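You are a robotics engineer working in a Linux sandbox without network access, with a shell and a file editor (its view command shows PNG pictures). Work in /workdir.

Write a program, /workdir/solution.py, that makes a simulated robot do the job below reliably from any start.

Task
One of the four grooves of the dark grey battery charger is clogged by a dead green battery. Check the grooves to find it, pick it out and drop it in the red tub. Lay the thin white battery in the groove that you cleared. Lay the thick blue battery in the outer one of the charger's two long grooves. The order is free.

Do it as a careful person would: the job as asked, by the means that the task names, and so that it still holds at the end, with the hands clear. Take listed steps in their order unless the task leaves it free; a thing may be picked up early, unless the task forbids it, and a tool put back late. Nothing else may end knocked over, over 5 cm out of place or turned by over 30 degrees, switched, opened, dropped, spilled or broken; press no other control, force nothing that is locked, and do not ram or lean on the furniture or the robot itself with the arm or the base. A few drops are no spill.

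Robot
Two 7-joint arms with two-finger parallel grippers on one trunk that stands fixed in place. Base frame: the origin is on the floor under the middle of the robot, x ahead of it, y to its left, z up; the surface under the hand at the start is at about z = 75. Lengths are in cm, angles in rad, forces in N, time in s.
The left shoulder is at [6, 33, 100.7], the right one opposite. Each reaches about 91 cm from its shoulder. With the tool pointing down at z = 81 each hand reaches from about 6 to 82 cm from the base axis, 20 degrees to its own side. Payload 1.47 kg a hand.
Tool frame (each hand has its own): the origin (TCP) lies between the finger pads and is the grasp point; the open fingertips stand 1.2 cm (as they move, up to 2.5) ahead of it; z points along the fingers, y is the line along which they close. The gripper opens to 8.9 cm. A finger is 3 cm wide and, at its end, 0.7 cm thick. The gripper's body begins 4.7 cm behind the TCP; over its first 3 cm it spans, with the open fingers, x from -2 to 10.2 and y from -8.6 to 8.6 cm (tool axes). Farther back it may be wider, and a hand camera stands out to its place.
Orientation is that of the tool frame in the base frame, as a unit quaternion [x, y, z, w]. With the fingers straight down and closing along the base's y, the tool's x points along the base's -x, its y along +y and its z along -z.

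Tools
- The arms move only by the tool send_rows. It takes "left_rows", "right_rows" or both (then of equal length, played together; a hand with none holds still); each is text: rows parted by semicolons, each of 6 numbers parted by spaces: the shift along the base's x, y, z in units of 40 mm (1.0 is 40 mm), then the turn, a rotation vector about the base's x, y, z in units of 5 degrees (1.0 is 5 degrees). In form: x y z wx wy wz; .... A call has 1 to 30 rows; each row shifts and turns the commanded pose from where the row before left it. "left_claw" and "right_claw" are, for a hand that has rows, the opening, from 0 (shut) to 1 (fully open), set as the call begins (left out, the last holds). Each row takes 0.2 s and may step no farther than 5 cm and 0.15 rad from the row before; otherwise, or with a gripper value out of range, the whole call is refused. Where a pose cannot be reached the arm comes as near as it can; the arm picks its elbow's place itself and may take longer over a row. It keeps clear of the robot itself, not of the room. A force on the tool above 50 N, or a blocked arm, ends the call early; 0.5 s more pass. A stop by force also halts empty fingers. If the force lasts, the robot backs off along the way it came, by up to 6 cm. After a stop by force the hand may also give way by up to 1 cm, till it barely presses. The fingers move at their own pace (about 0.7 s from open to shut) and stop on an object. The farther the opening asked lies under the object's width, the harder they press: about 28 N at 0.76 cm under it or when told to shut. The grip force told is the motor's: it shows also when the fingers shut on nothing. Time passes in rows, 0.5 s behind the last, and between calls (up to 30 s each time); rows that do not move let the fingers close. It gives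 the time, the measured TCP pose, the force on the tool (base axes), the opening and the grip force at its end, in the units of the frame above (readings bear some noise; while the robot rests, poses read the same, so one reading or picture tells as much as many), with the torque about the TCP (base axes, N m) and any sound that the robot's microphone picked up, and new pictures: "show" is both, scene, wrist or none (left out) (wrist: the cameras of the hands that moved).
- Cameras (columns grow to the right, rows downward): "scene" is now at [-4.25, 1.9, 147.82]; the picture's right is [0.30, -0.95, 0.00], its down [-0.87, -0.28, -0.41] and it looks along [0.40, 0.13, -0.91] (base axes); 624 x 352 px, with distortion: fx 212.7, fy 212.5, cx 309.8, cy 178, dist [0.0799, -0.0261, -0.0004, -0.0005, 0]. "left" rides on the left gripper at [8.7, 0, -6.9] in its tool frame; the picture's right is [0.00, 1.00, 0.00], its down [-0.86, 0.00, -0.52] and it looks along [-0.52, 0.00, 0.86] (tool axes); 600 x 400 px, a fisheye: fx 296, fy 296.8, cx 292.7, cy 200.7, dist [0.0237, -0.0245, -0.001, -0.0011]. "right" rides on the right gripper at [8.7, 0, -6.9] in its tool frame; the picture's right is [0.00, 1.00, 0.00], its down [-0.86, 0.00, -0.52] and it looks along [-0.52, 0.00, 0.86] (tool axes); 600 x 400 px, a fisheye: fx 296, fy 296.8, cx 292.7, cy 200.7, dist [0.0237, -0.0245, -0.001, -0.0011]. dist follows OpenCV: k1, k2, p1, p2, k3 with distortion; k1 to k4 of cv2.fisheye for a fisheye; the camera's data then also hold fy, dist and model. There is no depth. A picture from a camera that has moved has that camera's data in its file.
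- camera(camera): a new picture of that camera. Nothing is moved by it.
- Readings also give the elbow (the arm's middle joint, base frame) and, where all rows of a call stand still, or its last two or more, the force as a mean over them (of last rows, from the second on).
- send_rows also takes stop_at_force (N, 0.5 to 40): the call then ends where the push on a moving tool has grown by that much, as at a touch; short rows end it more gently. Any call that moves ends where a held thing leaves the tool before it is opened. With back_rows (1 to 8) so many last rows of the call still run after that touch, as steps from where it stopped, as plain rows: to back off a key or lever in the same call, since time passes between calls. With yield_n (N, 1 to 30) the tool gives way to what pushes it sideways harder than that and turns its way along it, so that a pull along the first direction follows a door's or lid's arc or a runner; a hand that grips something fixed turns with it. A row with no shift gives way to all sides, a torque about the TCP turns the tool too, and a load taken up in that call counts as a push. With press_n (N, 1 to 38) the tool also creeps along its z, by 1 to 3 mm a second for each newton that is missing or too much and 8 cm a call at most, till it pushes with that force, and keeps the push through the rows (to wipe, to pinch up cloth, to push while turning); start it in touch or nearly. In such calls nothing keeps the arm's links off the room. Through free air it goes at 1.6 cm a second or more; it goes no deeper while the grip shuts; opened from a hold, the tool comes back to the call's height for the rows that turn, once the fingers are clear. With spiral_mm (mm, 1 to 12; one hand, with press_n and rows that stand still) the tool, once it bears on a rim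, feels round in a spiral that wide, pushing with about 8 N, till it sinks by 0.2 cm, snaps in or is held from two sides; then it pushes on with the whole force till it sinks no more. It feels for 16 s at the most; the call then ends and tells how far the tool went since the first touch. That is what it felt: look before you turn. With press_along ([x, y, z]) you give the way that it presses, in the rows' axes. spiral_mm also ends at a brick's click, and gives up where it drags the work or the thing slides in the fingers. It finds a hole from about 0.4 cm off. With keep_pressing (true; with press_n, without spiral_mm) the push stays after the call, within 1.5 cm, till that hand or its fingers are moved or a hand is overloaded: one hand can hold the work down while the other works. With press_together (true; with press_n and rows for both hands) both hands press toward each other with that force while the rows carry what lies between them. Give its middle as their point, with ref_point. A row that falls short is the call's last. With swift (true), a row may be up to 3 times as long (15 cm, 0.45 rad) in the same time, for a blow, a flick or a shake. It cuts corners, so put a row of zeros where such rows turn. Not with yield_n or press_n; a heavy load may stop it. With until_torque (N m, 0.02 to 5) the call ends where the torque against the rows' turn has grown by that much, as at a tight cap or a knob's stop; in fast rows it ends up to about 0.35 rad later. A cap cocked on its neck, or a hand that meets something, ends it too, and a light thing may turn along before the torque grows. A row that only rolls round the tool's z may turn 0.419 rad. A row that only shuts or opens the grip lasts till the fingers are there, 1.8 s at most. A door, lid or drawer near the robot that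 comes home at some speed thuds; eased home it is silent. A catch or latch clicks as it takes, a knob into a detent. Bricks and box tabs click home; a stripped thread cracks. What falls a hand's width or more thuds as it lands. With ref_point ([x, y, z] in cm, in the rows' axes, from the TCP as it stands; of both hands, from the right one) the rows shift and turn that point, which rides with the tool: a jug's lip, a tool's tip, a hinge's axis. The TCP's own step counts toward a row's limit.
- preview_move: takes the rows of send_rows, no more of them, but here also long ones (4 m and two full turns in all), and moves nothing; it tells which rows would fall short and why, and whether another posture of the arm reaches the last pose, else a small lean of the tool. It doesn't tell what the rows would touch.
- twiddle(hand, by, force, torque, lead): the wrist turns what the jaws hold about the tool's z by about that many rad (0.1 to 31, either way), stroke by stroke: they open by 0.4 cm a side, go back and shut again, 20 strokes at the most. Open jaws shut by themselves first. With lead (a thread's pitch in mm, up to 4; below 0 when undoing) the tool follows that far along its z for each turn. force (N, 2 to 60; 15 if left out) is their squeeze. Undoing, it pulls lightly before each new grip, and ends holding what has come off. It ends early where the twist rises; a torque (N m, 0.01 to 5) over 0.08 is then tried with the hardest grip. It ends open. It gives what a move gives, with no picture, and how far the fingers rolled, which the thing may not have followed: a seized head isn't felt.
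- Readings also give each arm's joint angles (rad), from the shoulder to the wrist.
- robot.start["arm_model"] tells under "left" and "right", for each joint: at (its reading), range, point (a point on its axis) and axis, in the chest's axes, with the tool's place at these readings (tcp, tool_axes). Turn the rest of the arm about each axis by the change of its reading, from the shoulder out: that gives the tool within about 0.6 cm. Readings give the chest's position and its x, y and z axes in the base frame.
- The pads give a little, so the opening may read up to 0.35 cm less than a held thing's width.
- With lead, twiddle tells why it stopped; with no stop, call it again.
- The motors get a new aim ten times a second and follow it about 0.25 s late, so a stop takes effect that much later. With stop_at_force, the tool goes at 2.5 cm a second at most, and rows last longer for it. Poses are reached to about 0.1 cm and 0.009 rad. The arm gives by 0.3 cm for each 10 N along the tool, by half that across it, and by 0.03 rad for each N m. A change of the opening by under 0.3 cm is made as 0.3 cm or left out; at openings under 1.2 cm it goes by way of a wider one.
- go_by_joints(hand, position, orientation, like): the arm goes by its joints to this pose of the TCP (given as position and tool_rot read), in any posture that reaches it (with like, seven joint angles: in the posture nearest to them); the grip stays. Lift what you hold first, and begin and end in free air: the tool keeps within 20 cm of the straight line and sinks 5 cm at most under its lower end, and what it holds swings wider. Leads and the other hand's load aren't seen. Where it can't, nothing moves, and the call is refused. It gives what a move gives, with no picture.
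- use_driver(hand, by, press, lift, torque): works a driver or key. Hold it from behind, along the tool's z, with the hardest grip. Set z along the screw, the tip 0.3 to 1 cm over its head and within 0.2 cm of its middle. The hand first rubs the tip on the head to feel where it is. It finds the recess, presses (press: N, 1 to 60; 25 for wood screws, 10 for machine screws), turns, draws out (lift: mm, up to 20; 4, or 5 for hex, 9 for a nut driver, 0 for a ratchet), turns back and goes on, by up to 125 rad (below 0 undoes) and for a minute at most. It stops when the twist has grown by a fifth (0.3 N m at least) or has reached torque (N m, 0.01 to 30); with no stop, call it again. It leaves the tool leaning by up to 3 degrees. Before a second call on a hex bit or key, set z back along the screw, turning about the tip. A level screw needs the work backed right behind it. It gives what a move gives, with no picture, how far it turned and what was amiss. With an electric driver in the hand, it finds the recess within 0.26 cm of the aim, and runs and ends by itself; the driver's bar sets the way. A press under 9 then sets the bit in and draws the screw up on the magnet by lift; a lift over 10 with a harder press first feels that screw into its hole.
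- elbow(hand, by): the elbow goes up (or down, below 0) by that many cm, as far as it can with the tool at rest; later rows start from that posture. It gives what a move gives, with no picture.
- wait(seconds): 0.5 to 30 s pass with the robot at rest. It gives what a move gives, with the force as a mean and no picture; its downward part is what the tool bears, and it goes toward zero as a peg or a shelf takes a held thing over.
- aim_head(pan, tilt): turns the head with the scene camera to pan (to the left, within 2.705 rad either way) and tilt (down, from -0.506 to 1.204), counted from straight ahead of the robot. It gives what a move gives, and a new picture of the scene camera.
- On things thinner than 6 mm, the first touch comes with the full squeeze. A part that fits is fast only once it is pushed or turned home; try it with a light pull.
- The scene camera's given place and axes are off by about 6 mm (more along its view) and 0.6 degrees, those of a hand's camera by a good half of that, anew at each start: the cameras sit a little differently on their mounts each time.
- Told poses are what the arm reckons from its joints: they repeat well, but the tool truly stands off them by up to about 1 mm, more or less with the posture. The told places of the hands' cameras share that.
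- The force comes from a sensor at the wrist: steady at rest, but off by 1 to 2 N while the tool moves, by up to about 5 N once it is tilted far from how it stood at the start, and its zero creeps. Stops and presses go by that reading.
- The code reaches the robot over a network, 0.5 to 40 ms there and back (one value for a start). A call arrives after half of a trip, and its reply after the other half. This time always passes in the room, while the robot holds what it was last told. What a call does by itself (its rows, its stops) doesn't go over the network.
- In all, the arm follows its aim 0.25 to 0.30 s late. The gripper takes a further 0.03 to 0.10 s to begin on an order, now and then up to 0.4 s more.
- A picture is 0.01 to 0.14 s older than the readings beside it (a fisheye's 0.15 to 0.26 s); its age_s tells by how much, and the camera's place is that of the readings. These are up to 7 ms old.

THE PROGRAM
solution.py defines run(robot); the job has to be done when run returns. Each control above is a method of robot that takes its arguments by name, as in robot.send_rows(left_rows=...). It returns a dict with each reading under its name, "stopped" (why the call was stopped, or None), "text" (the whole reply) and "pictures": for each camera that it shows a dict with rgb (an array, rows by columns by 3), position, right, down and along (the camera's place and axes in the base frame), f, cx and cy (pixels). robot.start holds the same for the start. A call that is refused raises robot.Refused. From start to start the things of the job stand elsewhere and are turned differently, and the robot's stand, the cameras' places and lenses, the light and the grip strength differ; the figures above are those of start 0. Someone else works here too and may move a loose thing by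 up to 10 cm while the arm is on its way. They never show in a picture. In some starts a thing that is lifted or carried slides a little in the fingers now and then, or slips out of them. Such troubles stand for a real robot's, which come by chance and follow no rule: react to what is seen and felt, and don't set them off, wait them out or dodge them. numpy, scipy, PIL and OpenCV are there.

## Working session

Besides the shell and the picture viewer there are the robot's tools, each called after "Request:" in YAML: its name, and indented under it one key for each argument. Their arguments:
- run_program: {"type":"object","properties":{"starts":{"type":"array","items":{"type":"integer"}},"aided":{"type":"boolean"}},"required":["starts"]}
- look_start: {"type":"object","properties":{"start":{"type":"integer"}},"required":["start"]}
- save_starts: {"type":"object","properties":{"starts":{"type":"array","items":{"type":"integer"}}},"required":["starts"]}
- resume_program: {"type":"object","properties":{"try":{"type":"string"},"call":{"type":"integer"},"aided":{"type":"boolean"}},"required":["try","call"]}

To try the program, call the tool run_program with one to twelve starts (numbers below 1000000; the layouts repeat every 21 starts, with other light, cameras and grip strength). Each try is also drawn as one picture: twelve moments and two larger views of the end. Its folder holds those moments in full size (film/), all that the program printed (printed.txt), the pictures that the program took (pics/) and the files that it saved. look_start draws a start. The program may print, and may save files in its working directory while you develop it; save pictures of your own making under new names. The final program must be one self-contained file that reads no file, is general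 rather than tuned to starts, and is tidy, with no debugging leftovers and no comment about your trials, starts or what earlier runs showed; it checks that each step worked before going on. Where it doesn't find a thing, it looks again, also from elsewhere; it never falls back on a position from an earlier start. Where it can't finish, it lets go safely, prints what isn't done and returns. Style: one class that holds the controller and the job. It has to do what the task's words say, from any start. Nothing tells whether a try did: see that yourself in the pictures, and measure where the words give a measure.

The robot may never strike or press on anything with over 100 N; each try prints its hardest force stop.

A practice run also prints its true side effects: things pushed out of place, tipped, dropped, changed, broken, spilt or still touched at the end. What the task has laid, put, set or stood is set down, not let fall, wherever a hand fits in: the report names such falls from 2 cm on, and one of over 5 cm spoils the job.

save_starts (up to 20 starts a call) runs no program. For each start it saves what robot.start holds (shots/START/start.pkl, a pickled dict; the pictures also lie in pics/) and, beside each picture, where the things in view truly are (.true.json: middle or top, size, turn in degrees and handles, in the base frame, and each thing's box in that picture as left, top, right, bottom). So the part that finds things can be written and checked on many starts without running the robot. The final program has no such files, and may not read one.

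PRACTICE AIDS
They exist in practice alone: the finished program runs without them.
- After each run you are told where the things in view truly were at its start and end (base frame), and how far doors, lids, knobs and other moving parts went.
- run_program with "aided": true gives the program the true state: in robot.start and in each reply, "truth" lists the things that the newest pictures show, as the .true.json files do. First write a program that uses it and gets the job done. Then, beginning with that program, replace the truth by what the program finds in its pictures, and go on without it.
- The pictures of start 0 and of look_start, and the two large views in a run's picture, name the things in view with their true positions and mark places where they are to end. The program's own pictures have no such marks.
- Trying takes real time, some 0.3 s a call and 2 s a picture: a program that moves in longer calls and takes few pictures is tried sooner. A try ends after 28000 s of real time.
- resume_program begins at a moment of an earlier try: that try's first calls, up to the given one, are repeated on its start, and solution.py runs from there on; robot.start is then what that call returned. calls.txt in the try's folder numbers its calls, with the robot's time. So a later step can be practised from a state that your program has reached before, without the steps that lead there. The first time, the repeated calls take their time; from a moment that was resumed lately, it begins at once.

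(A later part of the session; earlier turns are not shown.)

```bash
cd /workdir && cat > dev/main.py <<'EOF'
"""Clears the clogged groove of a battery charger and lays two batteries in the charger.

The right arm does the work and finds everything with its hand camera. Lengths are in cm, angles
in degrees. A thing's pose is (x, y, z, yaw), a battery's (x, y, z, yaw, tilt), its yaw pointing
to its plus end. The hand's yaw points away from its camera, and its pitch raises the camera.
"""
import math
from collections import namedtuple

import cv2
import numpy as np
from scipy.optimize import least_squares
from scipy.spatial.transform import Rotation

UP = np.array([0.0, 0.0, 1.0])

# The robot. Offsets are in the tool frame.
SHOULDER = np.array([6.0, -33.0])
CAMERA_OFFSET = np.array([8.7, 0.0, -6.9])
MOUNT_SPREAD = np.array([0.25, 0.25, 0.55, 0.25, 0.25, 0.25])
FULL_OPENING = 8.9
TIP_OPEN, TIP_SHUT, FINGER_HALF_WIDTH = 2.5, 2.4, 1.5
LEFT_REST = (22.0, 62.0, 112.0)
RIGHT_REST = (45.0, -20.0, 105.0)
NOMINAL_TABLE = 75.0
SURVEY_POINTS = ((45, -8), (38, 20), (35, -28), (62, 15), (65, -22), (28, -3), (30, 38))

# Heights above the table: fingertips in free travel, and a carried battery.
TRAVEL_H, CARRY_H = 8.2, 4.8
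TUB_SIDE, TUB_H = 9.5, 7.0

# sleeve: the coloured length; bite: how far the fingertips reach below the axis;
# plus_print: the stretch, counted from the middle, that bears print on the plus half only.
Battery = namedtuple("Battery", "colour length diameter sleeve bite plus_print")
GREEN = Battery("green", 4.45, 1.05, 3.85, 0.4, (1.2, 1.8))
WHITE = Battery("white", 4.45, 1.05, 4.3, 0.38, (1.2, 1.8))
BLUE = Battery("blue", 6.5, 1.65, 5.85, 0.55, (0.6, 2.6))

# The charger in its own frame: u along the grooves toward their plus ends, v to the left,
# h above the table. spring: u of the spring plate at rest; mark: half the printed plus sign.
Groove = namedtuple("Groove", "v width length rim spring mark")
GROOVES = (Groove(-5.7, 1.3, 4.45, 2.53, 1.27, 0.33), Groove(-2.2, 1.3, 4.45, 2.53, 1.27, 0.33),
           Groove(1.7, 1.9, 6.5, 2.95, -0.76, 0.5), Groove(5.7, 1.9, 6.5, 2.95, -0.76, 0.5))
OUTER_LONG_GROOVE = GROOVES[3]
CHARGER_HALF = (6.6, 7.9)
PLUS_U = 5.53
FLOOR_H, DECK_H = 1.8, 2.5
BARE_DECK = (-1.5, -4.0)
DISPLAY_U, DISPLAY_V = (-5.23, -3.14), 7.29

View = namedtuple("View", "rgb origin axes focal centre dist")


# Geometry

def heading(yaw, tilt=0.0):
    yaw, tilt = math.radians(yaw), math.radians(tilt)
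    return np.array([math.cos(yaw) * math.cos(tilt), math.sin(yaw) * math.cos(tilt), math.sin(tilt)])


def wrap(angle, around=0.0):
    return (angle - around + 180.0) % 360.0 - 180.0 + around


def attitude(yaw, pitch):
    return Rotation.from_euler("ZY", [yaw, pitch + 180.0], degrees=True)


def bearing(point):
    """Direction and horizontal distance of a point from the right shoulder."""
    dx, dy = np.asarray(point[:2]) - SHOULDER
    return math.degrees(math.atan2(dy, dx)), math.hypot(dx, dy)


def apart(a, b):
    return math.hypot(a[0] - b[0], a[1] - b[1])


def place(pose, u, v, h):
    """Base coordinates of points given along, to the left of and above a pose."""
    u, v, h = (np.asarray(a, float)[..., None] for a in (u, v, h))
    return np.asarray(pose[:3]) + u * heading(pose[3]) + v * heading(pose[3] + 90) + h * UP


def relative(pose, point):
    """The inverse of `place`, for one point."""
    return np.array([heading(pose[3]), heading(pose[3] + 90), UP]) @ (point[:3] - pose[:3])


def grid(half_u, half_v, step):
    return np.meshgrid(*(np.arange(-round(h / step), round(h / step) + 1) * step
                         for h in (half_u, half_v)), indexing="ij")


def box(u, v, half_u, half_v, blur):
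    """A soft-edged rectangle around the origin: 1 inside, 0 outside."""
    return (np.clip(0.5 + (half_u - abs(u)) / blur, 0, 1)
            * np.clip(0.5 + (half_v - abs(v)) / blur, 0, 1))


# Pictures

def make_view(picture, mount):
    """A fisheye picture whose told place is corrected by `mount` (shift and turn, camera axes)."""
    axes = Rotation.from_matrix(np.array([picture[k] for k in ("right", "down", "along")]).T)
    return View(picture["rgb"], picture["position"] + axes.apply(mount[:3]),
                (axes * Rotation.from_rotvec(mount[3:], degrees=True)).as_matrix(),
                np.array([picture["f"], picture["fy"]]), np.array([picture["cx"], picture["cy"]]),
                picture["dist"])


def project(view, points):
    q = (points - view.origin) @ view.axes
    radius = np.hypot(q[..., 0], q[..., 1]) + 1e-9
    angle = np.minimum(np.arctan2(radius, q[..., 2]), 1.4)
    bent = angle * np.polyval([*view.dist[3::-1], 1.0], angle * angle)
    return q[..., :2] * (bent / radius)[..., None] * view.focal + view.centre


def sample(view, points):
    """Colours at a 2-d array of points; black outside the picture."""
    pixels = project(view, points).astype(np.float32)
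    return cv2.remap(view.rgb.astype(np.float32), pixels, None, cv2.INTER_LINEAR)


def likeness(colours, colour, table_colour):
    """How much pixels look like a named colour, 0 to 1; the table's colour evens out the light."""
    r, g, b = np.moveaxis(np.log((colours + 6) / (table_colour + 6)), -1, 0)
    value, low, high = {"white": (np.minimum(b - 0.4 * r, r + 0.5), 0.0, 0.4),
                        "blue": (b - g, 0.35, 0.9),
                        "green": (g - (r + b) / 2, 0.1, 0.4),
                        "red": (r - g, 0.45, 0.85)}[colour]
    return np.clip((value - low) / (high - low), 0, 1).astype(np.float32)


def best_match(image, template):
    """Correlation and (row, column) offset from the image's middle of a template's best place."""
    scores = cv2.matchTemplate(image.astype(np.float32), template.astype(np.float32),
                               cv2.TM_CCOEFF_NORMED)
    at = np.array(np.unravel_index(np.argmax(scores), scores.shape))
    return scores[tuple(at)], at - (np.array(scores.shape) - 1) / 2


# Seeing the charger

def charger_sketch(u, v):
    """The charger's rough brightness from above, on a table of brightness 1."""
    shade = 1 - 0.55 * box(u, v, *CHARGER_HALF, 0.3)
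    shade += 0.25 * box(u - np.mean(DISPLAY_U), v, np.ptp(DISPLAY_U) / 2, DISPLAY_V, 0.3)
    for g in GROOVES:
        shade -= 0.27 * box(u - PLUS_U + g.length / 2, v - g.v,
                            g.length / 2 + 0.1, g.width / 2 + 0.1, 0.3)
    return shade


def match_charger(view, around, reach, turns):
    """Correlation and pose of the sketch's best place within `reach` of a pose."""
    step = 0.1 if reach < 5 else 0.3
    u, v = grid(reach + 11, reach + 11, step)
    image = np.log(sample(view, place(around, u, v, DECK_H - 0.2)).mean(-1) + 10)
    u, v = grid(*((11, 11) if max(np.abs(turns)) > 10 else np.add(CHARGER_HALF, 0.9)), step)
    found = []
    for turn in turns:
        c, s, _ = heading(turn)
        score, at = best_match(image, np.log(charger_sketch(c * u + s * v, c * v - s * u) + 0.1))
        found.append((score, np.array([*place(around, *(at * step), 0), wrap(around[3] + turn)])))
    return max(found, key=lambda f: f[0])


def charger_marks(step):
    """The charger's landmarks: (u, v), a template, and the groove that holds the mark."""
    for g in GROOVES:
        u, v = grid(1.4 * g.mark, 1.25 * g.mark, step)
        plus = np.maximum(box(u, v, g.mark, 0.22 * g.mark, 0.1), box(u, v, 0.22 * g.mark, g.mark, 0.1))
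        yield (5.4 - 1.3 * g.mark, g.v), plus, g
        if g.length > 5:
            u, v = grid(0.5, 0.65, step)
            yield (0.14, g.v), box(u, v, 0.22, 0.42, 0.1), g
    u, v = grid(0.45, 0.45, step)
    for side_u, edge_u in zip((-1, 1), DISPLAY_U):
        for side_v in (-1, 1):
            outside = np.maximum(side_u * u, side_v * v)
            corner = np.interp(outside, [-0.05, 0.05, 0.14, 0.24], [1, 0, 0, 0.45])
            yield (edge_u, side_v * DISPLAY_V), corner, None


def sight_marks(view, pose, reach):
    """The landmarks seen within `reach` of where `pose` puts them: rows of u, v, column, row."""
    step = 0.025
    seen = []
    for mark, template, groove in charger_marks(step):
        if groove:
            _, aside, above = relative(pose, view.origin) - (*mark, FLOOR_H)
            hidden = abs(aside) / above * (groove.rim - FLOOR_H)
            if hidden > groove.width / 2 - 0.7 * groove.mark:
                continue
        u, v = grid(*((np.array(template.shape) - 1) / 2 * step + reach), step)
        patch = sample(view, place(pose, mark[0] + u, mark[1] + v, FLOOR_H)).mean(-1)
        score, at = best_match(np.log(patch + 10), template)
        if score > 0.65 and abs(at * step).max() < reach - step:
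            seen.append([*mark, *project(view, place(pose, *(mark + at * step), FLOOR_H))])
    return np.reshape(seen, (-1, 4))


def fit_charger(pictures, pose, mount, spread):
    """Fits the charger's pose to its landmarks, and the camera's mount within `spread`.

    Returns the pose, the mount and the least number of landmarks that agree in a picture.
    """
    def unpack(x):
        return np.array([x[0], x[1], pose[2], x[2]]), mount + x[3:] * spread

    def misses(x):
        new_pose, new_mount = unpack(x)
        return [project(make_view(p, new_mount), place(new_pose, *m[:, :2].T, FLOOR_H)) - m[:, 2:]
                for p, m in zip(pictures, marks)]

    def solve(x):
        return least_squares(lambda x: np.append(np.concatenate(misses(x)), 0.5 * x[3:]), x,
                             loss="soft_l1", f_scale=0.7).x

    views = [make_view(p, mount) for p in pictures]
    marks = [sight_marks(v, match_charger(v, pose, 2.0, np.arange(-6, 7, 1.5))[1], 0.5) for v in views]
    x = solve(np.array([pose[0], pose[1], pose[3], *np.zeros(6)]))
    marks = [sight_marks(make_view(p, unpack(x)[1]), unpack(x)[0], 0.3) for p in pictures]
    x = solve(x)
    return *unpack(x), min(np.sum(np.hypot(*m.T) < 2.0) for m in misses(x))


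# Seeing the tub and the batteries

def spot_tub(view, around, reach, table_colour):
    """The pose of the largest red footprint, and whether it has the tub's size; or None."""
    step = 0.2
    u, v = grid(reach, reach, step)
    red = [likeness(sample(view, place(around, u, v, h)), "red", table_colour) > 0.5
           for h in (0.4, TUB_H - 0.2)]
    solid = [cv2.morphologyEx(r.astype(np.uint8), cv2.MORPH_CLOSE, np.ones((15, 15))) for r in red]
    outlines, _ = cv2.findContours(solid[0] & solid[1], cv2.RETR_EXTERNAL, cv2.CHAIN_APPROX_SIMPLE)
    outline = max(outlines, key=cv2.contourArea, default=None)
    if outline is None or cv2.contourArea(outline) * step ** 2 < 12:
        return None
    (column, row), sides, angle = cv2.minAreaRect(outline)
    middle = place(around, u[0, 0] + row * step, v[0, 0] + column * step, 0)
    return np.array([*middle, around[3] - angle]), abs(np.multiply(sides, step) - TUB_SIDE).max() < 1.3


def spot_battery(view, battery, around, reach, table_colour):
    """Score and pose of the bar of the battery's size that stands out most on all four sides."""
    step = 0.15
    u, v = grid(reach, reach, step)
    half_u, half_v = round(battery.sleeve / 2 / step), round(battery.diameter / 2 / step)
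    margin = 4
    found = []
    for yaw in range(0, 180, 10):
        frame = (*around[:3], yaw)
        image = likeness(sample(view, place(frame, u, v, 0)), battery.colour, table_colour)
        halves = cv2.blur(image, (2 * half_v - 1, half_u | 1))
        sides = cv2.blur(image, (3, 2 * half_u + 1))
        ends = cv2.blur(image, (2 * half_v + 1, 3))
        inside = np.minimum(*(np.roll(halves, s * (half_u // 2), 0) for s in (-1, 1)))
        outside = np.max([np.roll(sides, s * (half_v + margin), 1) for s in (-1, 1)]
                         + [np.roll(ends, s * (half_u + margin), 0) for s in (-1, 1)], 0)
        score = cv2.blur(inside - outside, (3, 3))
        at = np.unravel_index(np.argmax(score), score.shape)
        found.append((score[at], np.array([*place(frame, u[at], v[at], 0), yaw, 0.0])))
    return max(found, key=lambda f: f[0])


def sleeve_mask(view, points, battery, pose, blur):
    """1 where the line of sight to a point meets the battery's sleeve, else 0, with soft edges."""
    sight = points - view.origin
    sight /= np.linalg.norm(sight, axis=-1, keepdims=True)
    axis, radius = heading(*pose[3:]), battery.diameter / 2
    across = np.cross(sight, axis)
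    sine = np.linalg.norm(across, axis=-1)
    offset = view.origin - pose[:3]
    aside = across @ offset / sine
    bulge = np.sqrt(np.maximum(radius ** 2 - aside ** 2, 0))
    along = (np.cross(across, sight) @ offset / sine - (sight @ axis) * bulge) / sine
    return box(along, aside, battery.sleeve / 2, radius, blur)


def fit_battery(views, battery, pose, table_colour):
    """The battery's pose that fits the views best, and its least correlation with them.

    Height and tilt are fitted only from more than one view.
    """
    def standard(a):
        return (a - a.mean()).ravel() / (a.std() * math.sqrt(a.size) + 1e-6)

    def misses(x):
        return [standard(sleeve_mask(v, points, battery, pose + x * free, blur)) - image
                for v, image in zip(views, images)]

    several = len(views) > 1
    free = np.array([1, 1, several, 20, 20 * several])
    u, v = grid(battery.length / 2 + 1.0, battery.diameter / 2 + 0.8, 0.08)
    for blur in (0.6, 0.25, 0.15):
        points = place(pose, u, v, 0)
        images = [standard(likeness(sample(w, points), battery.colour, table_colour)) for w in views]
        x = least_squares(lambda x: np.append(misses(x), 0.03 * x), np.zeros(5), max_nfev=15).x
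        worst = min(1 - miss @ miss / 2 for miss in misses(x))
        pose = pose + x * free
    return pose, worst


def plus_print_ratio(view, battery, pose):
    """How much more print the battery shows toward its yaw than toward its other end."""
    near, far = battery.plus_print
    u, v = grid((far - near) / 2, 0.3 * battery.diameter, 0.05)
    top = np.sqrt(battery.diameter ** 2 / 4 - v ** 2)
    detail = []
    for side in (1, -1):
        along = u + side * (near + far) / 2
        points = place(pose, along, v, top + along * heading(*pose[3:])[2])
        patch = cv2.GaussianBlur(np.log(sample(view, points).mean(-1) + 10), None, 1.5)
        detail.append(np.diff(patch, axis=0).std(0).mean())
    return detail[0] / (detail[1] + 1e-9)
EOF
cat > dev/t_v.py <<'EOF'
import sys; sys.path.insert(0,'dev')
from main import *
import pickle,glob,time
np.set_printoptions(suppress=True,linewidth=200,precision=2)
def load(f): return pickle.load(open(f,'rb'))
N={GREEN:'alkaline AAA battery',WHITE:'rechargeable AAA battery',BLUE:'lithium battery'}
def tr(L,n): t=[t for t in L['truth'] if t['name']==n][0]; return np.array([*t['centre'],t['yaw'],0])
for d in sorted(glob.glob('runs/007_start*')):
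    t0=time.time(); o=load(d+'/01_over.pkl'); c=tr(o,'battery charger')[:4]; c[2:]=75,-3
    v0=make_view(o['pic'],np.zeros(6)); tc=np.median(v0.rgb[30:200,150:450].reshape(-1,3),0)
    sc,pose=match_charger(v0,[50,0,75,0],35,range(-180,180,6))
    pics=[load(f)['pic'] for f in sorted(glob.glob(d+'/*_c?.pkl'))]
    pose,m,n=fit_charger(pics,pose,np.zeros(6),MOUNT_SPREAD); np.save(d+'/mount.npy',m)
    print(d,pose-c,m,n,'%.1fs'%(time.time()-t0))
    v0=make_view(o['pic'],m)
    r=spot_tub(v0,[45,5,75,0],40,tc)
    try: print('  tub',r[0][:2]-tr(o,'tub for used batteries')[:2],r[1],end=' ')
    except Exception as e: print('  tub',r,end=' ')
    L=load(glob.glob(d+'/*_tub.pkl')[0]); t=tr(L,'tub for used batteries'); r=spot_tub(make_view(L['pic'],m),[t[0],t[1],75,0],20,tc); print(r and (r[0][:2]-t[:2],wrap(4*(r[0][3]-t[3]))/4,r[1]))
    for b,tags in ((GREEN,('c0','look_alk')),(WHITE,('look_rec',)),(BLUE,('look_lit',))):
        t=tr(o,N[b]); t0=time.time(); s,g=spot_battery(v0,b,[45,-8,75+b.diameter/2],25,tc); t1=time.time()
        V=[make_view(load(glob.glob(d+f'/*_{k}.pkl')[0])['pic'],m) for k in tags]
        s2,g2=spot_battery(V[0],b,t,10,tc); g2[3]=wrap(2*g2[3],2*t[3])/2; t2=time.time()
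        p,q=fit_battery(V,b,g2,tc)
        print('  ',b.colour,'%.2f'%s,(g-t)[:2],'%.2f'%s2,'fit',relative(t,p),(p-t)[3:],'%.2f'%q,'pol %.2f'%plus_print_ratio(V[0],b,p),'%.1fs %.1fs'%(t1-t0,time.time()-t2))
    for f in sorted(glob.glob(d+'/*_above.pkl')):
        L=load(f); c=tr(L,'battery charger')[:4]; c[2]=75; c[3]+=90; p,_,n=fit_charger([L['pic']],pose,m,0); print('   above',p-c,n,end='')
    print()
EOF
python3 dev/t_v.py
```

```text
runs/007_start1 [-0.12 -0.    0.    0.29] [ 0.26 -0.14 -1.09  0.09  0.18 -0.15] 9 0.7s
  tub (array([ 34.1,  11.1,  75. , -90. ]), np.True_) Traceback (most recent call last):
  File "/workdir/dev/t_v.py", line 19, in <module>
    L=load(glob.glob(d+'/*_tub.pkl')[0]); t=tr(L,'tub for used batteries'); r=spot_tub(make_view(L['pic'],m),[t[0],t[1],75,0],20,tc); print(r and (r[0][:2]-t[:2],wrap(4*(r[0][3]-t[3]))/4,r[1]))
                                            ~~^^^^^^^^^^^^^^^^^^^^^^^^^^^^
  File "/workdir/dev/t_v.py", line 7, in tr
    def tr(L,n): t=[t for t in L['truth'] if t['name']==n][0]; return np.array([*t['centre'],t['yaw'],0])
                                                                                 ~^^^^^^^^^^
KeyError: 'centre'
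```

```bash
cd /workdir && python3 - <<'EOF'
import re
s=open('dev/t_v.py').read()
s=s.replace("def tr(L,n): t=[t for t in L['truth'] if t['name']==n][0];","def tr(L,n): t=[t for t in L['truth'] if t['name']==n and 'centre' in t][0];")
s=s.replace("t=tr(L,'tub for used batteries'); r=","t=TUB; r=").replace("    r=spot_tub(v0","    TUB=[tr(load(f),'tub for used batteries') for f in sorted(glob.glob(d+'/*.pkl')) if any(t['name']=='tub for used batteries' and 'centre' in t for t in load(f)['truth'])][0]\n    r=spot_tub(v0").replace("r[0][:2]-tr(o,'tub for used batteries')[:2]","r[0][:2]-TUB[:2]")
open('dev/t_v.py','w').write(s)
EOF
python3 dev/t_v.py
```

```text
runs/007_start1 [-0.12 -0.    0.    0.29] [ 0.26 -0.14 -1.09  0.09  0.18 -0.15] 9 0.6s
  tub [-0.5 -0.2] True (array([-0.29, -0.64]), np.float64(-0.5739212036132812), np.True_)
   green 0.76 [ 1.05 -0.45] 0.75 fit [-0.16 -0.05  0.05] [-1.55 -5.08] 0.92 pol 4.40 0.4s 0.1s
   white 0.67 [ 0.  -0.2] 0.70 fit [-0.1   0.05  0.  ] [0.29 0.  ] 0.96 pol 26.56 0.4s 0.1s
   blue 0.78 [-0.18 -0.07] 0.76 fit [-0.12 -0.08  0.  ] [-0.21  0.  ] 0.96 pol 7.46 0.4s 0.1s
   above [-0.13  0.02  0.    0.23] 6   above [-0.04 -0.05  0.    0.31] 5
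runs/007_start12 [ 0.13 -0.04  0.    0.  ] [ 0.53  0.06 -0.09 -0.26  0.26 -0.1 ] 9 0.4s
  tub [ 0.01 -0.03] True (array([-0.01, -0.15]), np.float64(0.19573211669921875), np.True_)
   green 0.74 [ 0.9  -1.15] 0.76 fit [-0.06 -0.03  0.18] [-2.27 -5.85] 0.91 pol 0.88 0.4s 0.1s
   white 0.70 [-0.27 -0.28] 0.73 fit [-0.2   0.07  0.  ] [-0.33  0.  ] 0.96 pol 9.87 0.4s 0.1s
   blue 0.78 [-0.29 -0.07] 0.77 fit [-0.04  0.06  0.  ] [-0.06  0.  ] 0.97 pol 4.67 0.4s 0.1s
   above [ 0.89 -0.07  0.   -0.09] 1   above [ 0.04 -0.07  0.   -0.07] 5
runs/007_start2 [ 0.03 -0.13  0.   -1.07] [-0.    0.    0.37  0.08  0.04  0.61] 9 0.6s
  tub [0.74 0.71] True (array([-0.58, -0.3 ]), np.float64(-0.39249420166015625), np.True_)
   green 0.81 [ 1.2  -0.35] 0.79 fit [-0.08 -0.2   0.05] [-1.76 -0.88] 0.90 pol 12.91 0.4s 0.1s
   white 0.80 [-0.06  0.36] 0.76 fit [ 0.03 -0.11  0.  ] [-0.83  0.  ] 0.95 pol 26.96 0.4s 0.1s
   blue 0.82 [0.29 0.43] 0.78 fit [-0.02  0.02  0.  ] [-1.32  0.  ] 0.96 pol 9.02 0.5s 0.1s
   above [ 0.95 -0.01  0.   -1.2 ] 1   above [-0.08  0.54  0.   -7.73] 1
runs/007_start3 [ 0.08 -0.06  0.   -0.1 ] [-0.17  0.13 -0.74 -0.13 -0.09  0.03] 9 0.4s
  tub [0.29 0.22] False (array([ 0.02, -0.14]), np.float64(-0.43494606018066406), np.True_)
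   green 0.86 [ 0.9 -0.5] 0.78 fit [ 0.06 -0.16 -0.11] [-1.72 -4.24] 0.92 pol 5.99 0.4s 0.2s
   white 0.72 [-0.29 -0.09] 0.68 fit [-0.1  -0.11  0.  ] [-0.37  0.  ] 0.93 pol 22.28 0.4s 0.1s
   blue 0.80 [0.1  0.35] 0.78 fit [-0.09  0.07  0.  ] [0.09 0.  ] 0.95 pol 7.74 0.4s 0.1s
   above [ 0.06 -0.17  0.   -0.15] 5   above [ 0.09 -0.23  0.   -0.17] 6
runs/007_start4 [ 0.05 -0.04  0.   -0.  ] [ 0.46  0.33 -0.18 -0.14  0.32  0.19] 9 0.4s
  tub [-0.1 -0.6] True (array([-0.18, -0.1 ]), np.float64(1.4260749816894531), np.True_)
   green 0.75 [ 1.35 -1.  ] 0.75 fit [ 0.   -0.09  0.04] [-1.49 -5.42] 0.93 pol 10.38 0.4s 0.1s
   white 0.57 [ 0.12 -0.55] 0.73 fit [-0.15 -0.12  0.  ] [-0.65  0.  ] 0.96 pol 42.44 0.4s 0.1s
   blue 0.81 [ 0.1 -0.1] 0.80 fit [0.01 0.07 0.  ] [-0.56  0.  ] 0.96 pol 7.85 0.4s 0.1s
   above [ 0.81 -0.09  0.   -0.1 ] 1   above [ 0.11 -0.07  0.    0.05] 6
runs/007_start5 [-0.1  0.1  0.  -0.1] [-0.29 -0.   -0.64 -0.19 -0.36 -0.11] 9 0.4s
  tub [-0.22 -0.04] True (array([-0.3, -0.2]), np.float64(-2.0), np.True_)
   green 0.76 [ 1.15 -0.85] 0.75 fit [-0.2   0.06  0.12] [-1.78 -6.43] 0.93 pol 3.55 0.4s 0.1s
   white 0.60 [-0.57 -0.22] 0.74 fit [-0.24  0.12  0.  ] [-0.17  0.  ] 0.97 pol 34.51 0.4s 0.1s
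   blue 0.77 [-0.29 -0.05] 0.79 fit [-0.02  0.02  0.  ] [-0.24  0.  ] 0.97 pol 9.11 0.4s 0.1s
   above [0.81 0.05 0.   0.81] 2   above [-0.05  0.05  0.    0.11] 6
runs/007_start6 [-0.05 -0.03  0.    0.14] [-0.2   0.28 -0.04 -0.09 -0.08  0.07] 9 0.7s
  tub None (array([-0.25, -0.3 ]), np.float64(0.35402679443359375), np.True_)
   green 0.81 [ 0.75 -0.35] 0.75 fit [-0.1  -0.02  0.16] [-0.47 -5.76] 0.92 pol 18.84 0.6s 0.2s
   white 0.81 [-0.4   0.15] 0.74 fit [-0.12 -0.03  0.  ] [0.53 0.  ] 0.95 pol 29.13 0.5s 0.1s
   blue 0.78 [-0.36  0.17] 0.80 fit [0.05 0.02 0.  ] [-0.47  0.  ] 0.97 pol 8.81 0.4s 0.1s
   above [ 0.07 -0.05  0.   -0.17] 5   above [ 0.04 -0.06  0.   -0.12] 7
runs/007_start7 [-0.01 -0.1   0.   -0.08] [-0.03 -0.17 -0.24  0.16  0.08  0.09] 9 0.4s
  tub [ 0.64 -0.36] False None
   green 0.80 [ 1.05 -0.35] 0.74 fit [-0.11 -0.09  0.06] [-1.6  -5.55] 0.92 pol 8.57 0.4s 0.1s
   white 0.73 [-0.14  0.  ] 0.53 fit [0.05 0.01 0.  ] [-0.02  0.  ] 0.91 pol 9.92 0.4s 0.0s
   blue 0.86 [ 0.12 -0.1 ] 0.79 fit [-0.02  0.16  0.  ] [0.06 0.  ] 0.96 pol 6.97 0.4s 0.1s
   above [ 0.03 -0.12  0.   -0.26] 5   above [ 0.01 -0.16  0.    0.09] 5
```

```bash
cd /workdir && python3 - <<'EOF'
s=open('dev/main.py').read()
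s=s.replace("""    views = [make_view(p, mount) for p in pictures]
    marks = [sight_marks(v, match_charger(v, pose, 2.0, np.arange(-6, 7, 1.5))[1], 0.5) for v in views]
""","""    def first_sight(view):
        matched = match_charger(view, pose, 2.0, np.arange(-6, 7, 1.5))[1]
        return max((sight_marks(view, guess, 0.5) for guess in (pose, matched)), key=len)

    marks = [first_sight(make_view(p, mount)) for p in pictures]
""")
open('dev/main.py','w').write(s)
EOF
cat >> dev/main.py <<'EOF'


class ChargerJob:
    """The controller and the job. A step that fails raises RuntimeError and is tried anew."""

    def __init__(self, robot):
        self.robot = robot
        self.reading = robot.start
        self.troubles = (RuntimeError, robot.Refused)
        self.mount = np.zeros(6)
        self.table = NOMINAL_TABLE
        self.table_colour = None
        self.charger = None
        self.tub = None
        self.grooves = {BLUE: OUTER_LONG_GROOVE}
        self.last_seen = {}
        self.held = None
        self.hold = None

    # The arm

    def hand(self):
        """Position, yaw and pitch of the hand; the yaw counts the wrist's full turns."""
        position = np.array(self.reading["right_position"])
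        turn = Rotation.from_quat(self.reading["right_tool_rot"]) * attitude(0, 0).inv()
        yaw, pitch, _ = turn.as_euler("ZYX", degrees=True)
        wrist = math.degrees(self.reading["right_joint angles"][6])
        return position, wrap(yaw, bearing(position)[0] - 180 - wrist), pitch

    @staticmethod
    def reachable_yaw(yaw, point):
        """That yaw, in the turn of the wrist that reaches it at a point."""
        return wrap(yaw, bearing(point)[0] - 155)

    def send(self, rows, **options):
        """Plays rows of shift and turn; True if a guard's touch ended them."""
        text = ";".join(" ".join(f"{x:.5f}" for x in np.divide(row, [4, 4, 4, 5, 5, 5])) for row in rows)
        self.reading = self.robot.send_rows(right_rows=text, **options)
        if self.held and self.reading["right_grip_width"] < self.held.diameter - 0.4:
            battery, self.held = self.held, None
            self.last_seen[battery] = np.array([*self.hand()[0], self.hand()[1], 0.0])
            raise RuntimeError("it slipped out of the fingers")
        if self.reading["stopped"] and "stop_at_force" not in options:
            raise RuntimeError(f"the arm was stopped: {self.reading['stopped']}")
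        return bool(self.reading["stopped"])

    def move(self, position, yaw=None, pitch=None, step=None, must_arrive=True, **options):
        """Moves the hand in a straight line; True if a guard's touch ended the move."""
        _, start_yaw, start_pitch = self.hand()
        goal = np.array([*position, start_yaw if yaw is None else yaw,
                         start_pitch if pitch is None else pitch])
        step = step or (2.0 if self.held else 3.0)
        for _ in range(6):
            start = np.hstack(self.hand())
            way = goal - start
            count = max(1, math.ceil(max(np.linalg.norm(way[:3]) / step, math.hypot(*way[3:]) / 7.5)))
            turns = [Rotation.from_quat(self.reading["right_tool_rot"])]
            turns += [attitude(*(start + way * k / count)[3:]) for k in range(1, count + 1)]
            rows = [[*way[:3] / count, *(b * a.inv()).as_rotvec(degrees=True)]
                    for a, b in zip(turns, turns[1:])]
            if self.send((rows + [np.zeros(6)] * 2)[:30], **options):
                return True
            left = abs(goal - np.hstack(self.hand()))
            if left[:3].max() < 0.2 and left[3:].max() < 1.5:
                return False
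        if must_arrive:
            raise RuntimeError("the arm cannot reach its place")
        return False

    def lift(self, rise, **options):
        return self.move(self.hand()[0] + rise * UP, **options)

    def touch_down(self, depth, force):
        """Lowers the hand slowly by `depth` at most; True if it met something."""
        return self.lift(-depth, step=0.1, stop_at_force=force)

    def rise_to(self, height):
        """Raises the fingertips to a height above the table, unless they are above it."""
        rise = self.table + height + TIP_OPEN - self.hand()[0][2]
        if rise > 0.2:
            self.lift(rise, step=1.0)

    def open_to(self, width):
        self.send([np.zeros(6)] * 5, right_claw=width / FULL_OPENING)

    def park_left_arm(self):
        row = (np.array(LEFT_REST) - self.reading["left_position"]) / 4 / 20
        self.reading = self.robot.send_rows(left_rows=";".join(["%.4f %.4f %.4f 0 0 0" % tuple(row)] * 20))

    def go_to_rest(self):
        """Takes the right hand up and away, in a posture that leaves all joints room."""
        self.rise_to(22)
        self.reading = self.robot.go_by_joints(
            hand="right", position=list(RIGHT_REST), orientation=attitude(-90, 0).as_quat().tolist(),
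            like=[-0.3, 0.4, 0.8, 1.8, -0.3, 1.2, -1.0])

    # Looking

    def picture(self):
        return self.robot.camera(camera="right")["pictures"]["right"]

    def view(self):
        return make_view(self.picture(), self.mount)

    def on_table(self, point, height=0.0):
        return np.array([point[0], point[1], self.table + height, 0.0])

    def look_down_on(self, point, distance):
        """A view of a place on the table, from straight above where the arm reaches so far."""
        direction, reach = bearing(point)
        yaw = direction - np.interp(reach, [30, 55], [70, 180])
        pitch = np.interp(reach, [75, 95], [22, 50])
        sight = np.array([-math.sin(math.radians(22)), 0.0, math.cos(math.radians(22))])
        position = self.on_table(point)[:3] - attitude(yaw, pitch).apply(distance * sight + CAMERA_OFFSET)
        position[2] = max(position[2], self.table + TRAVEL_H + 3.0)
        self.rise_to(TRAVEL_H)
        self.move(position, yaw, pitch, must_arrive=False)
        return self.view()

    def survey(self, first, distance=34):
        """Views of the table, beginning where a thing was last seen, each with its middle."""
        for point in ([] if first is None else [first]) + list(SURVEY_POINTS):
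            view = self.look_down_on(point, distance)
            if self.table_colour is None:
                self.table_colour = np.median(view.rgb[20:200, 120:480].reshape(-1, 3), 0)
            yield view, self.on_table(point)

    def find_charger(self):
        """Finds the charger roughly; returns the view that shows it."""
        for view, middle in self.survey(self.charger):
            score, pose = match_charger(view, middle, 25, range(-180, 180, 6))
            if score > 0.6:
                self.charger = match_charger(view, pose, 1.5, range(-4, 5))[1]
                return view
        raise RuntimeError("the charger is not to be seen")

    def sight_charger(self):
        """Measures the charger's pose from where the hand is; False if it is not seen there."""
        pose, _, marks = fit_charger([self.picture()], self.charger, self.mount, 0)
        if marks >= 4:
            self.charger = pose
        return marks >= 4

    def hover_over_charger(self, u, v, height, turn, pitch):
        point = place(self.charger, u, v, height)
        self.move(point, self.reachable_yaw(self.charger[3] + turn, point), pitch)

    def check_charger(self):
        """Measures the charger's pose anew, and looks for it if it has been moved."""
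        for _ in range(3):
            self.rise_to(TRAVEL_H)
            self.hover_over_charger(-3, 0, 13, -180, 10)
            if self.sight_charger():
                return
            self.find_charger()
        raise RuntimeError("the charger's landmarks are not to be seen")

    def find_tub(self):
        """Finds the tub, and ends with the hand above it."""
        def rough_places():
            if self.tub is not None:
                yield self.tub
            for view, middle in self.survey(self.tub):
                found = spot_tub(view, middle, 35, self.table_colour)
                if found:
                    yield found[0]

        for point in rough_places():
            for _ in range(3):
                found = spot_tub(self.look_down_on(point, 23), self.on_table(point), 20, self.table_colour)
                if not found:
                    break
                pose, whole = found
                if whole and apart(pose, point) < 2.5:
                    self.tub = pose
                    return
                point = pose
        raise RuntimeError("the tub is not to be seen")

    def groove_under(self, point):
        u, v, _ = relative(self.charger, point)
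        return next((g for g in GROOVES if abs(v - g.v) < g.width / 2 + 0.9
                     and g.spring - 1.5 < u < CHARGER_HALF[0]), None)

    def resting_height(self, battery, point):
        on_charger = (abs(relative(self.charger, point)[:2]) < CHARGER_HALF).all()
        return battery.diameter / 2 + (DECK_H - 0.3 if on_charger else 0.0)

    def inspect(self, battery, point):
        """The battery's pose and the view from above that shows it, if it lies near a point."""
        for _ in range(3):
            view = self.look_down_on(point, 21)
            around = self.on_table(point, self.resting_height(battery, point))
            score, pose = spot_battery(view, battery, around, 13, self.table_colour)
            if score < 0.3:
                return None
            if apart(pose, point) < 3:
                pose, fit = fit_battery([view], battery, pose, self.table_colour)
                return (pose, view) if fit > 0.7 else None
            point = pose
        return None

    def find(self, battery):
        """The battery's pose and a view of it from above."""
        def likely_places():
            if battery in self.last_seen:
                yield self.last_seen[battery]
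            for view, middle in self.survey(self.last_seen.get(battery)):
                around = self.on_table(middle, battery.diameter / 2)
                score, pose = spot_battery(view, battery, around, 28, self.table_colour)
                if score > 0.3:
                    yield pose

        for point in likely_places():
            found = self.inspect(battery, point)
            if found:
                pose, view = found
                earlier_yaw = self.last_seen.get(battery, pose)[3]
                pose[3] = wrap(2 * pose[3], 2 * earlier_yaw) / 2
                if plus_print_ratio(view, battery, pose) < 0.5:
                    pose[3] += 180
                self.last_seen[battery] = pose
                return pose, view
        raise RuntimeError("it is not to be seen")

    # Getting ready

    def prepare(self):
        """Finds the charger and its clogged groove, calibrates the camera and finds the tub."""
        self.park_left_arm()
        self.go_to_rest()
        self.open_to(0)
        view = self.find_charger()
        if WHITE not in self.grooves:
            self.check_grooves(view)
        self.calibrate()
        self.find_tub()

    def check_grooves(self, view):
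        """Notes the groove in which the green battery lies: the white one is to go there."""
        around = place(self.charger, 2, 0, DECK_H + GREEN.diameter / 2)
        score, pose = spot_battery(view, GREEN, around, 14, self.table_colour)
        if score < 0.3:
            pose, _ = self.find(GREEN)
        self.last_seen[GREEN] = pose
        self.grooves[WHITE] = min((g for g in GROOVES if g.length == WHITE.length),
                                  key=lambda g: abs(relative(self.charger, pose)[1] - g.v))

    def calibrate(self):
        """Fits the camera's mount to views of the charger from all sides, and feels its height."""
        pictures = []
        for station in ((3, -5, 13, 0, 5), (3, 5, 13, 0, 5), (1, -3, 13, -90, 10),
                        (-2, 5, 16, -180, 20), (-3, -5, 13, -180, 10)):
            self.hover_over_charger(*station)
            pictures.append(self.picture())
        charger, mount, marks = fit_charger(pictures, self.charger, np.zeros(6), MOUNT_SPREAD)
        if marks < 4:
            raise RuntimeError("the views of the charger do not agree")
        self.charger, self.mount = charger, mount
        self.hover_over_charger(*BARE_DECK, DECK_H + TIP_SHUT + 5, -90, 0)
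        self.lift(-3.5, step=0.5, stop_at_force=3)
        if self.reading["stopped"] or not self.touch_down(3, 3):
            raise RuntimeError("the charger's top is not where it was seen")
        self.table = self.charger[2] = self.hand()[0][2] - TIP_SHUT - DECK_H
        self.charger, self.mount, _ = fit_charger(pictures, self.charger, np.zeros(6), MOUNT_SPREAD)
        self.rise_to(TRAVEL_H)

    # Handling a battery

    def pick(self, battery, pose, view):
        """Grips the battery by its middle, the camera on its minus side; returns where it lay."""
        for _ in range(2):
            self.rise_to(TRAVEL_H)
            self.move(self.on_table(pose, TRAVEL_H + 3.0)[:3], self.reachable_yaw(pose[3], pose), 0,
                      right_claw=(battery.diameter + 1.6) / FULL_OPENING)
            if self.move(pose[:3] + 6.5 * UP, step=0.5, stop_at_force=4):
                raise RuntimeError("something is in the way above it")
            close_view = self.view()
            pose, fit = max((fit_battery([view, close_view], battery, pose + [0, 0, rise, 0, 0],
                                         self.table_colour) for rise in (0, -1, 1, 2)),
                            key=lambda found: found[1])
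            if fit < 0.7:
                raise RuntimeError("it is no longer where it was seen")
            if plus_print_ratio(close_view, battery, pose) > 0.5:
                break
            pose[3:] = pose[3] + 180, -pose[4]
        if pose[2] - self.table < battery.diameter / 2 + 0.5:
            pose[2], pose[4] = self.table + battery.diameter / 2, 0.0
        self.last_seen[battery] = pose

        groove = self.groove_under(pose)
        tips = max(pose[2] - battery.bite, self.table + (groove.rim if groove else 0.0) + 0.1)
        self.move([*pose[:2], tips + TIP_OPEN + 2.0], wrap(pose[3], self.hand()[1]), step=1.0)
        if self.move([*pose[:2], tips + TIP_OPEN], step=0.15, stop_at_force=3):
            self.lift(0.1)
            if self.hand()[0][2] - TIP_OPEN > pose[2]:
                raise RuntimeError("the fingers cannot get down beside it")
        self.open_to(0)
        if abs(self.reading["right_grip_width"] + 0.05 - battery.diameter) > 0.25:
            self.open_to(self.reading["right_grip_width"] + 1.0)
            raise RuntimeError("the fingers did not close on it")
        position, yaw, pitch = self.hand()
        self.held = battery
        self.hold = attitude(yaw, pitch).inv().apply(pose[:3] - position) * [1, 0, 1]
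        self.rise_to(CARRY_H - battery.bite)
        return pose

    def move_held(self, point, yaw, pitch=0.0, **options):
        """Moves the held battery's middle to a point."""
        return self.move(point - attitude(yaw, pitch).apply(self.hold), yaw, pitch, **options)

    def carry(self, point, yaw):
        """Carries the held battery low over the table, but over the tub if that is near the way."""
        way = np.linspace(self.hand()[0], point[:3], 30)
        height = TRAVEL_H + 1 if min(apart(p, self.tub) for p in way) < 11 else CARRY_H
        self.rise_to(height - self.held.bite)
        self.move_held(self.on_table(point, height)[:3], self.reachable_yaw(yaw, point))

    def release(self):
        battery, self.held = self.held, None
        position, yaw, pitch = self.hand()
        self.last_seen[battery] = np.array([*position + attitude(yaw, pitch).apply(self.hold), yaw, 0.0])
        self.open_to(battery.diameter + 0.9)

    def set_down(self):
        """Lays the held battery on a free place of the table in front of the charger."""
        others = [pose for battery, pose in self.last_seen.items() if battery != self.held]
        places = [place(self.charger, -14, v, 0) for v in (-6, 0, -12, 6)]
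        point = max(places, key=lambda p: min(8, apart(p, self.tub) - 7, *(apart(p, o) for o in others)))
        self.carry(point, self.charger[3] - 45)
        self.move_held(self.on_table(point, 2.5)[:3], self.hand()[1], step=0.5, stop_at_force=3)
        if not self.reading["stopped"]:
            self.touch_down(2.5, 3)
        self.release()

    def recover(self):
        """Leaves the hand empty and in free air after a step has failed."""
        try:
            if self.held:
                self.set_down()
            self.rise_to(TRAVEL_H)
        except self.troubles as trouble:
            print(f"While making room: {trouble}.")
        try:
            if not self.held:
                self.go_to_rest()
        except self.troubles as trouble:
            print(f"While going to rest: {trouble}.")

    # The tub

    def is_in_tub(self, pose):
        return abs(relative(self.tub, pose)[:2]).max() < TUB_SIDE / 2

    def drop_in_tub(self, lay):
        if self.groove_under(lay):
            self.carry(place(self.charger, -10, relative(self.charger, lay)[1], 0), self.hand()[1])
        direction, reach = bearing(self.tub)
        way = self.tub[:3] - self.on_table(self.hand()[0])[:3]
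        if np.linalg.norm(way) > 14 and reach < 80:
            self.carry(self.tub[:3] - 13 * way / np.linalg.norm(way), direction - 180)
        self.find_tub()
        direction, reach = bearing(self.tub)
        pitch = np.interp(reach, [66, 86], [0, 50])
        self.move_held(place(self.tub, 0, 0, TRAVEL_H + 1.5), direction - 180, pitch)
        if self.move_held(place(self.tub, 0, 0, 2.2 + pitch / 12), direction - 180, pitch,
                          step=0.5, stop_at_force=3):
            raise RuntimeError("the hand met something on its way into the tub")
        self.release()
        self.rise_to(TRAVEL_H + 1)

    def discard(self, battery):
        """One try at getting a battery into the tub; True once it is seen to lie there."""
        pose, view = self.find(battery)
        if apart(pose, self.tub) < 17:
            self.find_tub()
            if self.is_in_tub(pose):
                return True
        self.drop_in_tub(self.pick(battery, pose, view))
        return False

    # The grooves

    def seat_offset(self, battery, pose):
        """How far a pose lies along and beside the battery's seat in its groove."""
        groove = self.grooves[battery]
        return relative(self.charger, pose)[:2] - (PLUS_U - groove.length / 2, groove.v)

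    def hover_over_groove(self, battery):
        """Brings the held battery above its groove, along the groove's own line."""
        groove = self.grooves[battery]
        for _ in range(3):
            self.carry(place(self.charger, -10, groove.v, 0), self.charger[3])
            expected = self.charger
            point = place(expected, PLUS_U - groove.length / 2, groove.v, CARRY_H + 1.5)
            self.move_held(point, self.reachable_yaw(expected[3], point))
            if not self.sight_charger():
                self.check_charger()
            elif apart(self.charger, expected) < 1:
                return
        raise RuntimeError("the charger does not stay in its place")

    def push_along(self, shift):
        """Shifts the hand toward the spring; returns the force that then pushes it back."""
        along = heading(self.charger[3])
        self.send([[*-shift * along, 0, 0, 0]] + [np.zeros(6)] * 3)
        return along @ self.reading["right_ft_force"]

    def insert(self, battery):
        """Sets the minus end against the spring, pushes it back, and lowers the plus end."""
        groove, radius = self.grooves[battery], battery.diameter / 2
        self.hover_over_groove(battery)
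        yaw = wrap(self.charger[3], self.hand()[1])
        entry_tilt, end_tilt, gap = 15.0, 3.0, 0.6
        forward, _, rise = heading(0, entry_tilt)
        u = groove.spring + gap + radius * rise + battery.length / 2 * forward
        height = groove.rim + battery.bite * forward + FINGER_HALF_WIDTH * rise
        self.move_held(place(self.charger, u, groove.v, CARRY_H + 1.5), yaw, -entry_tilt)
        self.move_held(place(self.charger, u, groove.v, height + 1.5), yaw, -entry_tilt, step=0.5)
        self.move_held(place(self.charger, u, groove.v, height + 1.2), yaw, -entry_tilt)
        start = self.hand()[0]
        if not self.touch_down(1.8, 3) or start[2] - self.hand()[0][2] < 0.7:
            raise RuntimeError("its end did not go into the groove")
        self.lift(0.12)

        at_rest = self.push_along(0)
        if not any(self.push_along(0.12) > at_rest + 0.8 for _ in range(12)):
            raise RuntimeError("the spring was not felt")
        self.push_along(0.08)

        edge = np.array([FINGER_HALF_WIDTH, 0, TIP_OPEN])
        pivot = self.hand()[0] + attitude(yaw, -entry_tilt).apply(edge)
        for tilt in np.linspace(entry_tilt, end_tilt, 4)[1:]:
            pivot -= 0.04 * heading(yaw)
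            self.move(pivot - attitude(yaw, -tilt).apply(edge), yaw, -tilt)
        self.release()
        self.rise_to(CARRY_H + 0.5)

    def press_home(self, battery):
        """Presses on the battery in its groove; True if it then lies on the groove's floor."""
        groove = self.grooves[battery]
        seated = FLOOR_H + battery.diameter + TIP_SHUT
        middle = PLUS_U - groove.length / 2
        self.rise_to(CARRY_H + 0.5)
        self.open_to(0)
        self.hover_over_charger(middle, groove.v, seated + 3, 0, 0)
        if not self.sight_charger():
            raise RuntimeError("the charger is no longer in its place")
        self.hover_over_charger(middle, groove.v, seated + 1.8, 0, 0)
        touched = self.touch_down(2.3, 10)
        height = self.hand()[0][2] - self.table
        self.rise_to(CARRY_H + 0.5)
        return touched and abs(height - seated) < 0.3

    def load(self, battery):
        """One try at laying a battery in its groove; True once it is seen and felt to lie there."""
        pose, view = self.find(battery)
        if apart(pose, self.charger) < 16:
            if not self.sight_charger():
                self.check_charger()
            along, aside = abs(self.seat_offset(battery, pose))
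            if along < 0.5 and aside < 0.4 and battery in self.pressed_home:
                return True
        self.pressed_home.discard(battery)
        lay = self.pick(battery, pose, view)
        if lay[2] - self.table > battery.diameter:
            self.set_down()
            return False
        self.insert(battery)
        if self.press_home(battery):
            self.pressed_home.add(battery)
        return False

    # The job

    def persist(self, name, step, tries):
        """Repeats a step until it reports success; False if it never does."""
        for _ in range(tries):
            try:
                if step() is not False:
                    return True
            except self.troubles as trouble:
                print(f"{name}: {trouble}.")
                self.recover()
        return False

    def run(self):
        if not self.persist("Getting ready", self.prepare, 4):
            print("Not done: nothing was moved, as the charger or the tub could not be found.")
            return
        cleared = self.persist("Green battery", lambda: self.discard(GREEN), 8)
        if not cleared:
            print("Not done: the green battery is not in the tub.")
        for battery in (WHITE, BLUE):
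            if not self.persist(f"{battery.colour.title()} battery", lambda: self.load(battery), 10):
                print(f"Not done: the {battery.colour} battery is not in its groove.")
        self.recover()


def run(robot):
    ChargerJob(robot).run()
EOF
sed -i 's/^        self.last_seen = {}$/        self.last_seen = {}\n        self.pressed_home = set()/' dev/main.py
cat > dev/tail.py <<'EOF'


# ---- development wrapper ----
import pickle, functools, traceback
NAMES={'green':'alkaline AAA battery','white':'rechargeable AAA battery','blue':'lithium battery'}
class Dev(ChargerJob):
    def __init__(s,robot):
        super().__init__(robot); s.T={}; s.n=0; s.f=open('log.txt','w'); s.stack=[]; s.note(robot.start); s.springs=[]
    def log(s,*a):
        with np.printoptions(precision=2,suppress=True,linewidth=200): print('%6.1f'%s.reading['clock'],'/'.join(s.stack[-2:]),*a,file=s.f,flush=True)
    def note(s,r):
        for t in r.get('truth') or []:
            if 'yaw' in t and 'centre' in t: s.T[t['name']]=t
        s.springs=[t['now'] for t in r.get('truth') or [] if 'now' in t and abs(t['now'])>0.005]
    def picture(s):
        r=s.robot.camera(camera='right'); s.note(r); s.n+=1
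        pickle.dump({'pic':r['pictures']['right'],'last':{k:v for k,v in s.reading.items() if k!='pictures'},'truth':r.get('truth'),'mount':s.mount,'table':s.table,'tc':s.table_colour,'charger':s.charger},open(f'{s.n:02d}_{s.stack[-1] if s.stack else ""}.pkl','wb'))
        return r['pictures']['right']
    def tp(s,c): t=s.T[NAMES[c]]; return np.array([*t['centre'],t['yaw'],t['tilt']])
    def tc(s): t=s.T['battery charger']; return np.array([*t['centre'][:2],75,t['yaw']+90])
    def state(s,b,snap=True):
        if 'truth' not in s.robot.start: return ''
        if snap: s.picture()
        p=s.tp(b.colour); return f'true uvh {np.round(relative(s.tc(),p),2)} yaw {wrap(p[3]-s.tc()[3]):.0f} tilt {p[4]} spr {s.springs} chg {s.tc()}'
def traced(name):
    f=getattr(ChargerJob,name)
    def g(s,*a,**k):
        s.stack.append(name); aided='truth' in s.robot.start
        try:
            if name=='release' and s.stack[-2]=='insert': s.log('before release',s.reading['right_ft_force'],s.state(s.held))
            if name=='push_along' and a[0]==0: s.log('in',relative(s.charger,s.hand()[0]),s.state(s.held))
            r=f(s,*a,**k)
            if name=='calibrate': s.log('table',s.table,'mount',s.mount,'charger',s.charger,s.charger-s.tc() if aided else '')
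            elif name=='find': s.log(a[0].colour,r[0],r[0]-s.tp(a[0].colour) if aided else '')
            elif name=='pick': s.log(r,'hold',s.hold,s.reading['right_grip_width'],np.array(s.reading['right_joint angles']),r-s.tp(a[0].colour) if aided else '')
            elif name=='find_tub': s.log(s.tub)
            elif name=='sight_charger': s.log(r,s.charger,s.charger-s.tc() if aided else '')
            elif name=='hover_over_groove' and aided:
                p,y,pi=s.hand(); t=s.tp(a[0].colour); s.log('hold err',attitude(y,pi).inv().apply(t[:3]-p)-s.hold,'yaw',wrap(t[3]-y),'tilt',t[4],np.array(s.reading['right_joint angles']))
            elif name=='push_along': s.log(a[0],'%.1f'%r,s.reading['right_ft_force'],relative(s.charger,s.hand()[0]))
            elif name=='touch_down': s.log(r,'h %.2f'%(s.hand()[0][2]-s.table),s.reading['right_ft_force'])
            elif name in('insert','press_home'): s.log(r,s.state(a[0]))
            elif name in('discard','load','set_down','recover','drop_in_tub'): s.log(r)
            return r
        except Exception as e:
            if not getattr(e,'seen',0): s.log('EXC',repr(e)[:200],np.hstack(s.hand()),np.array(s.reading['right_joint angles'])); e.seen=1
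            raise
        finally: s.stack.pop()
    setattr(Dev,name,g)
for n in 'calibrate find pick find_tub find_charger inspect sight_charger hover_over_groove push_along touch_down insert press_home discard load set_down recover drop_in_tub release carry go_to_rest'.split(): traced(n)
def run(robot):
    d=Dev(robot); d.run(); print('t',d.reading['clock'],'pics',d.n)
EOF
cat dev/main.py dev/tail.py > solution.py; python3 -c "import solution"; python3 dev/t_v.py | grep -a above
```

```text
   above [-0.14  0.02  0.    0.23] 6   above [-0.04 -0.06  0.    0.4 ] 5
   above [ 0.08  0.02  0.   -0.2 ] 5   above [ 0.05 -0.07  0.   -0.05] 5
   above [ 0.2  -0.12  0.   -0.95] 3   above [-0.09 -0.11  0.   -0.77] 3
   above [ 0.06 -0.16  0.   -0.14] 5   above [ 0.1  -0.23  0.   -0.18] 6
   above [ 0.02 -0.02  0.   -0.16] 7   above [ 0.12 -0.07  0.    0.09] 6
   above [-0.12  0.11  0.   -0.23] 5   above [-0.06  0.06  0.    0.1 ] 6
   above [ 0.07 -0.05  0.   -0.13] 5   above [ 0.05 -0.07  0.   -0.11] 7
   above [ 0.04 -0.11  0.   -0.27] 5   above [ 0.   -0.15  0.    0.05] 5
```

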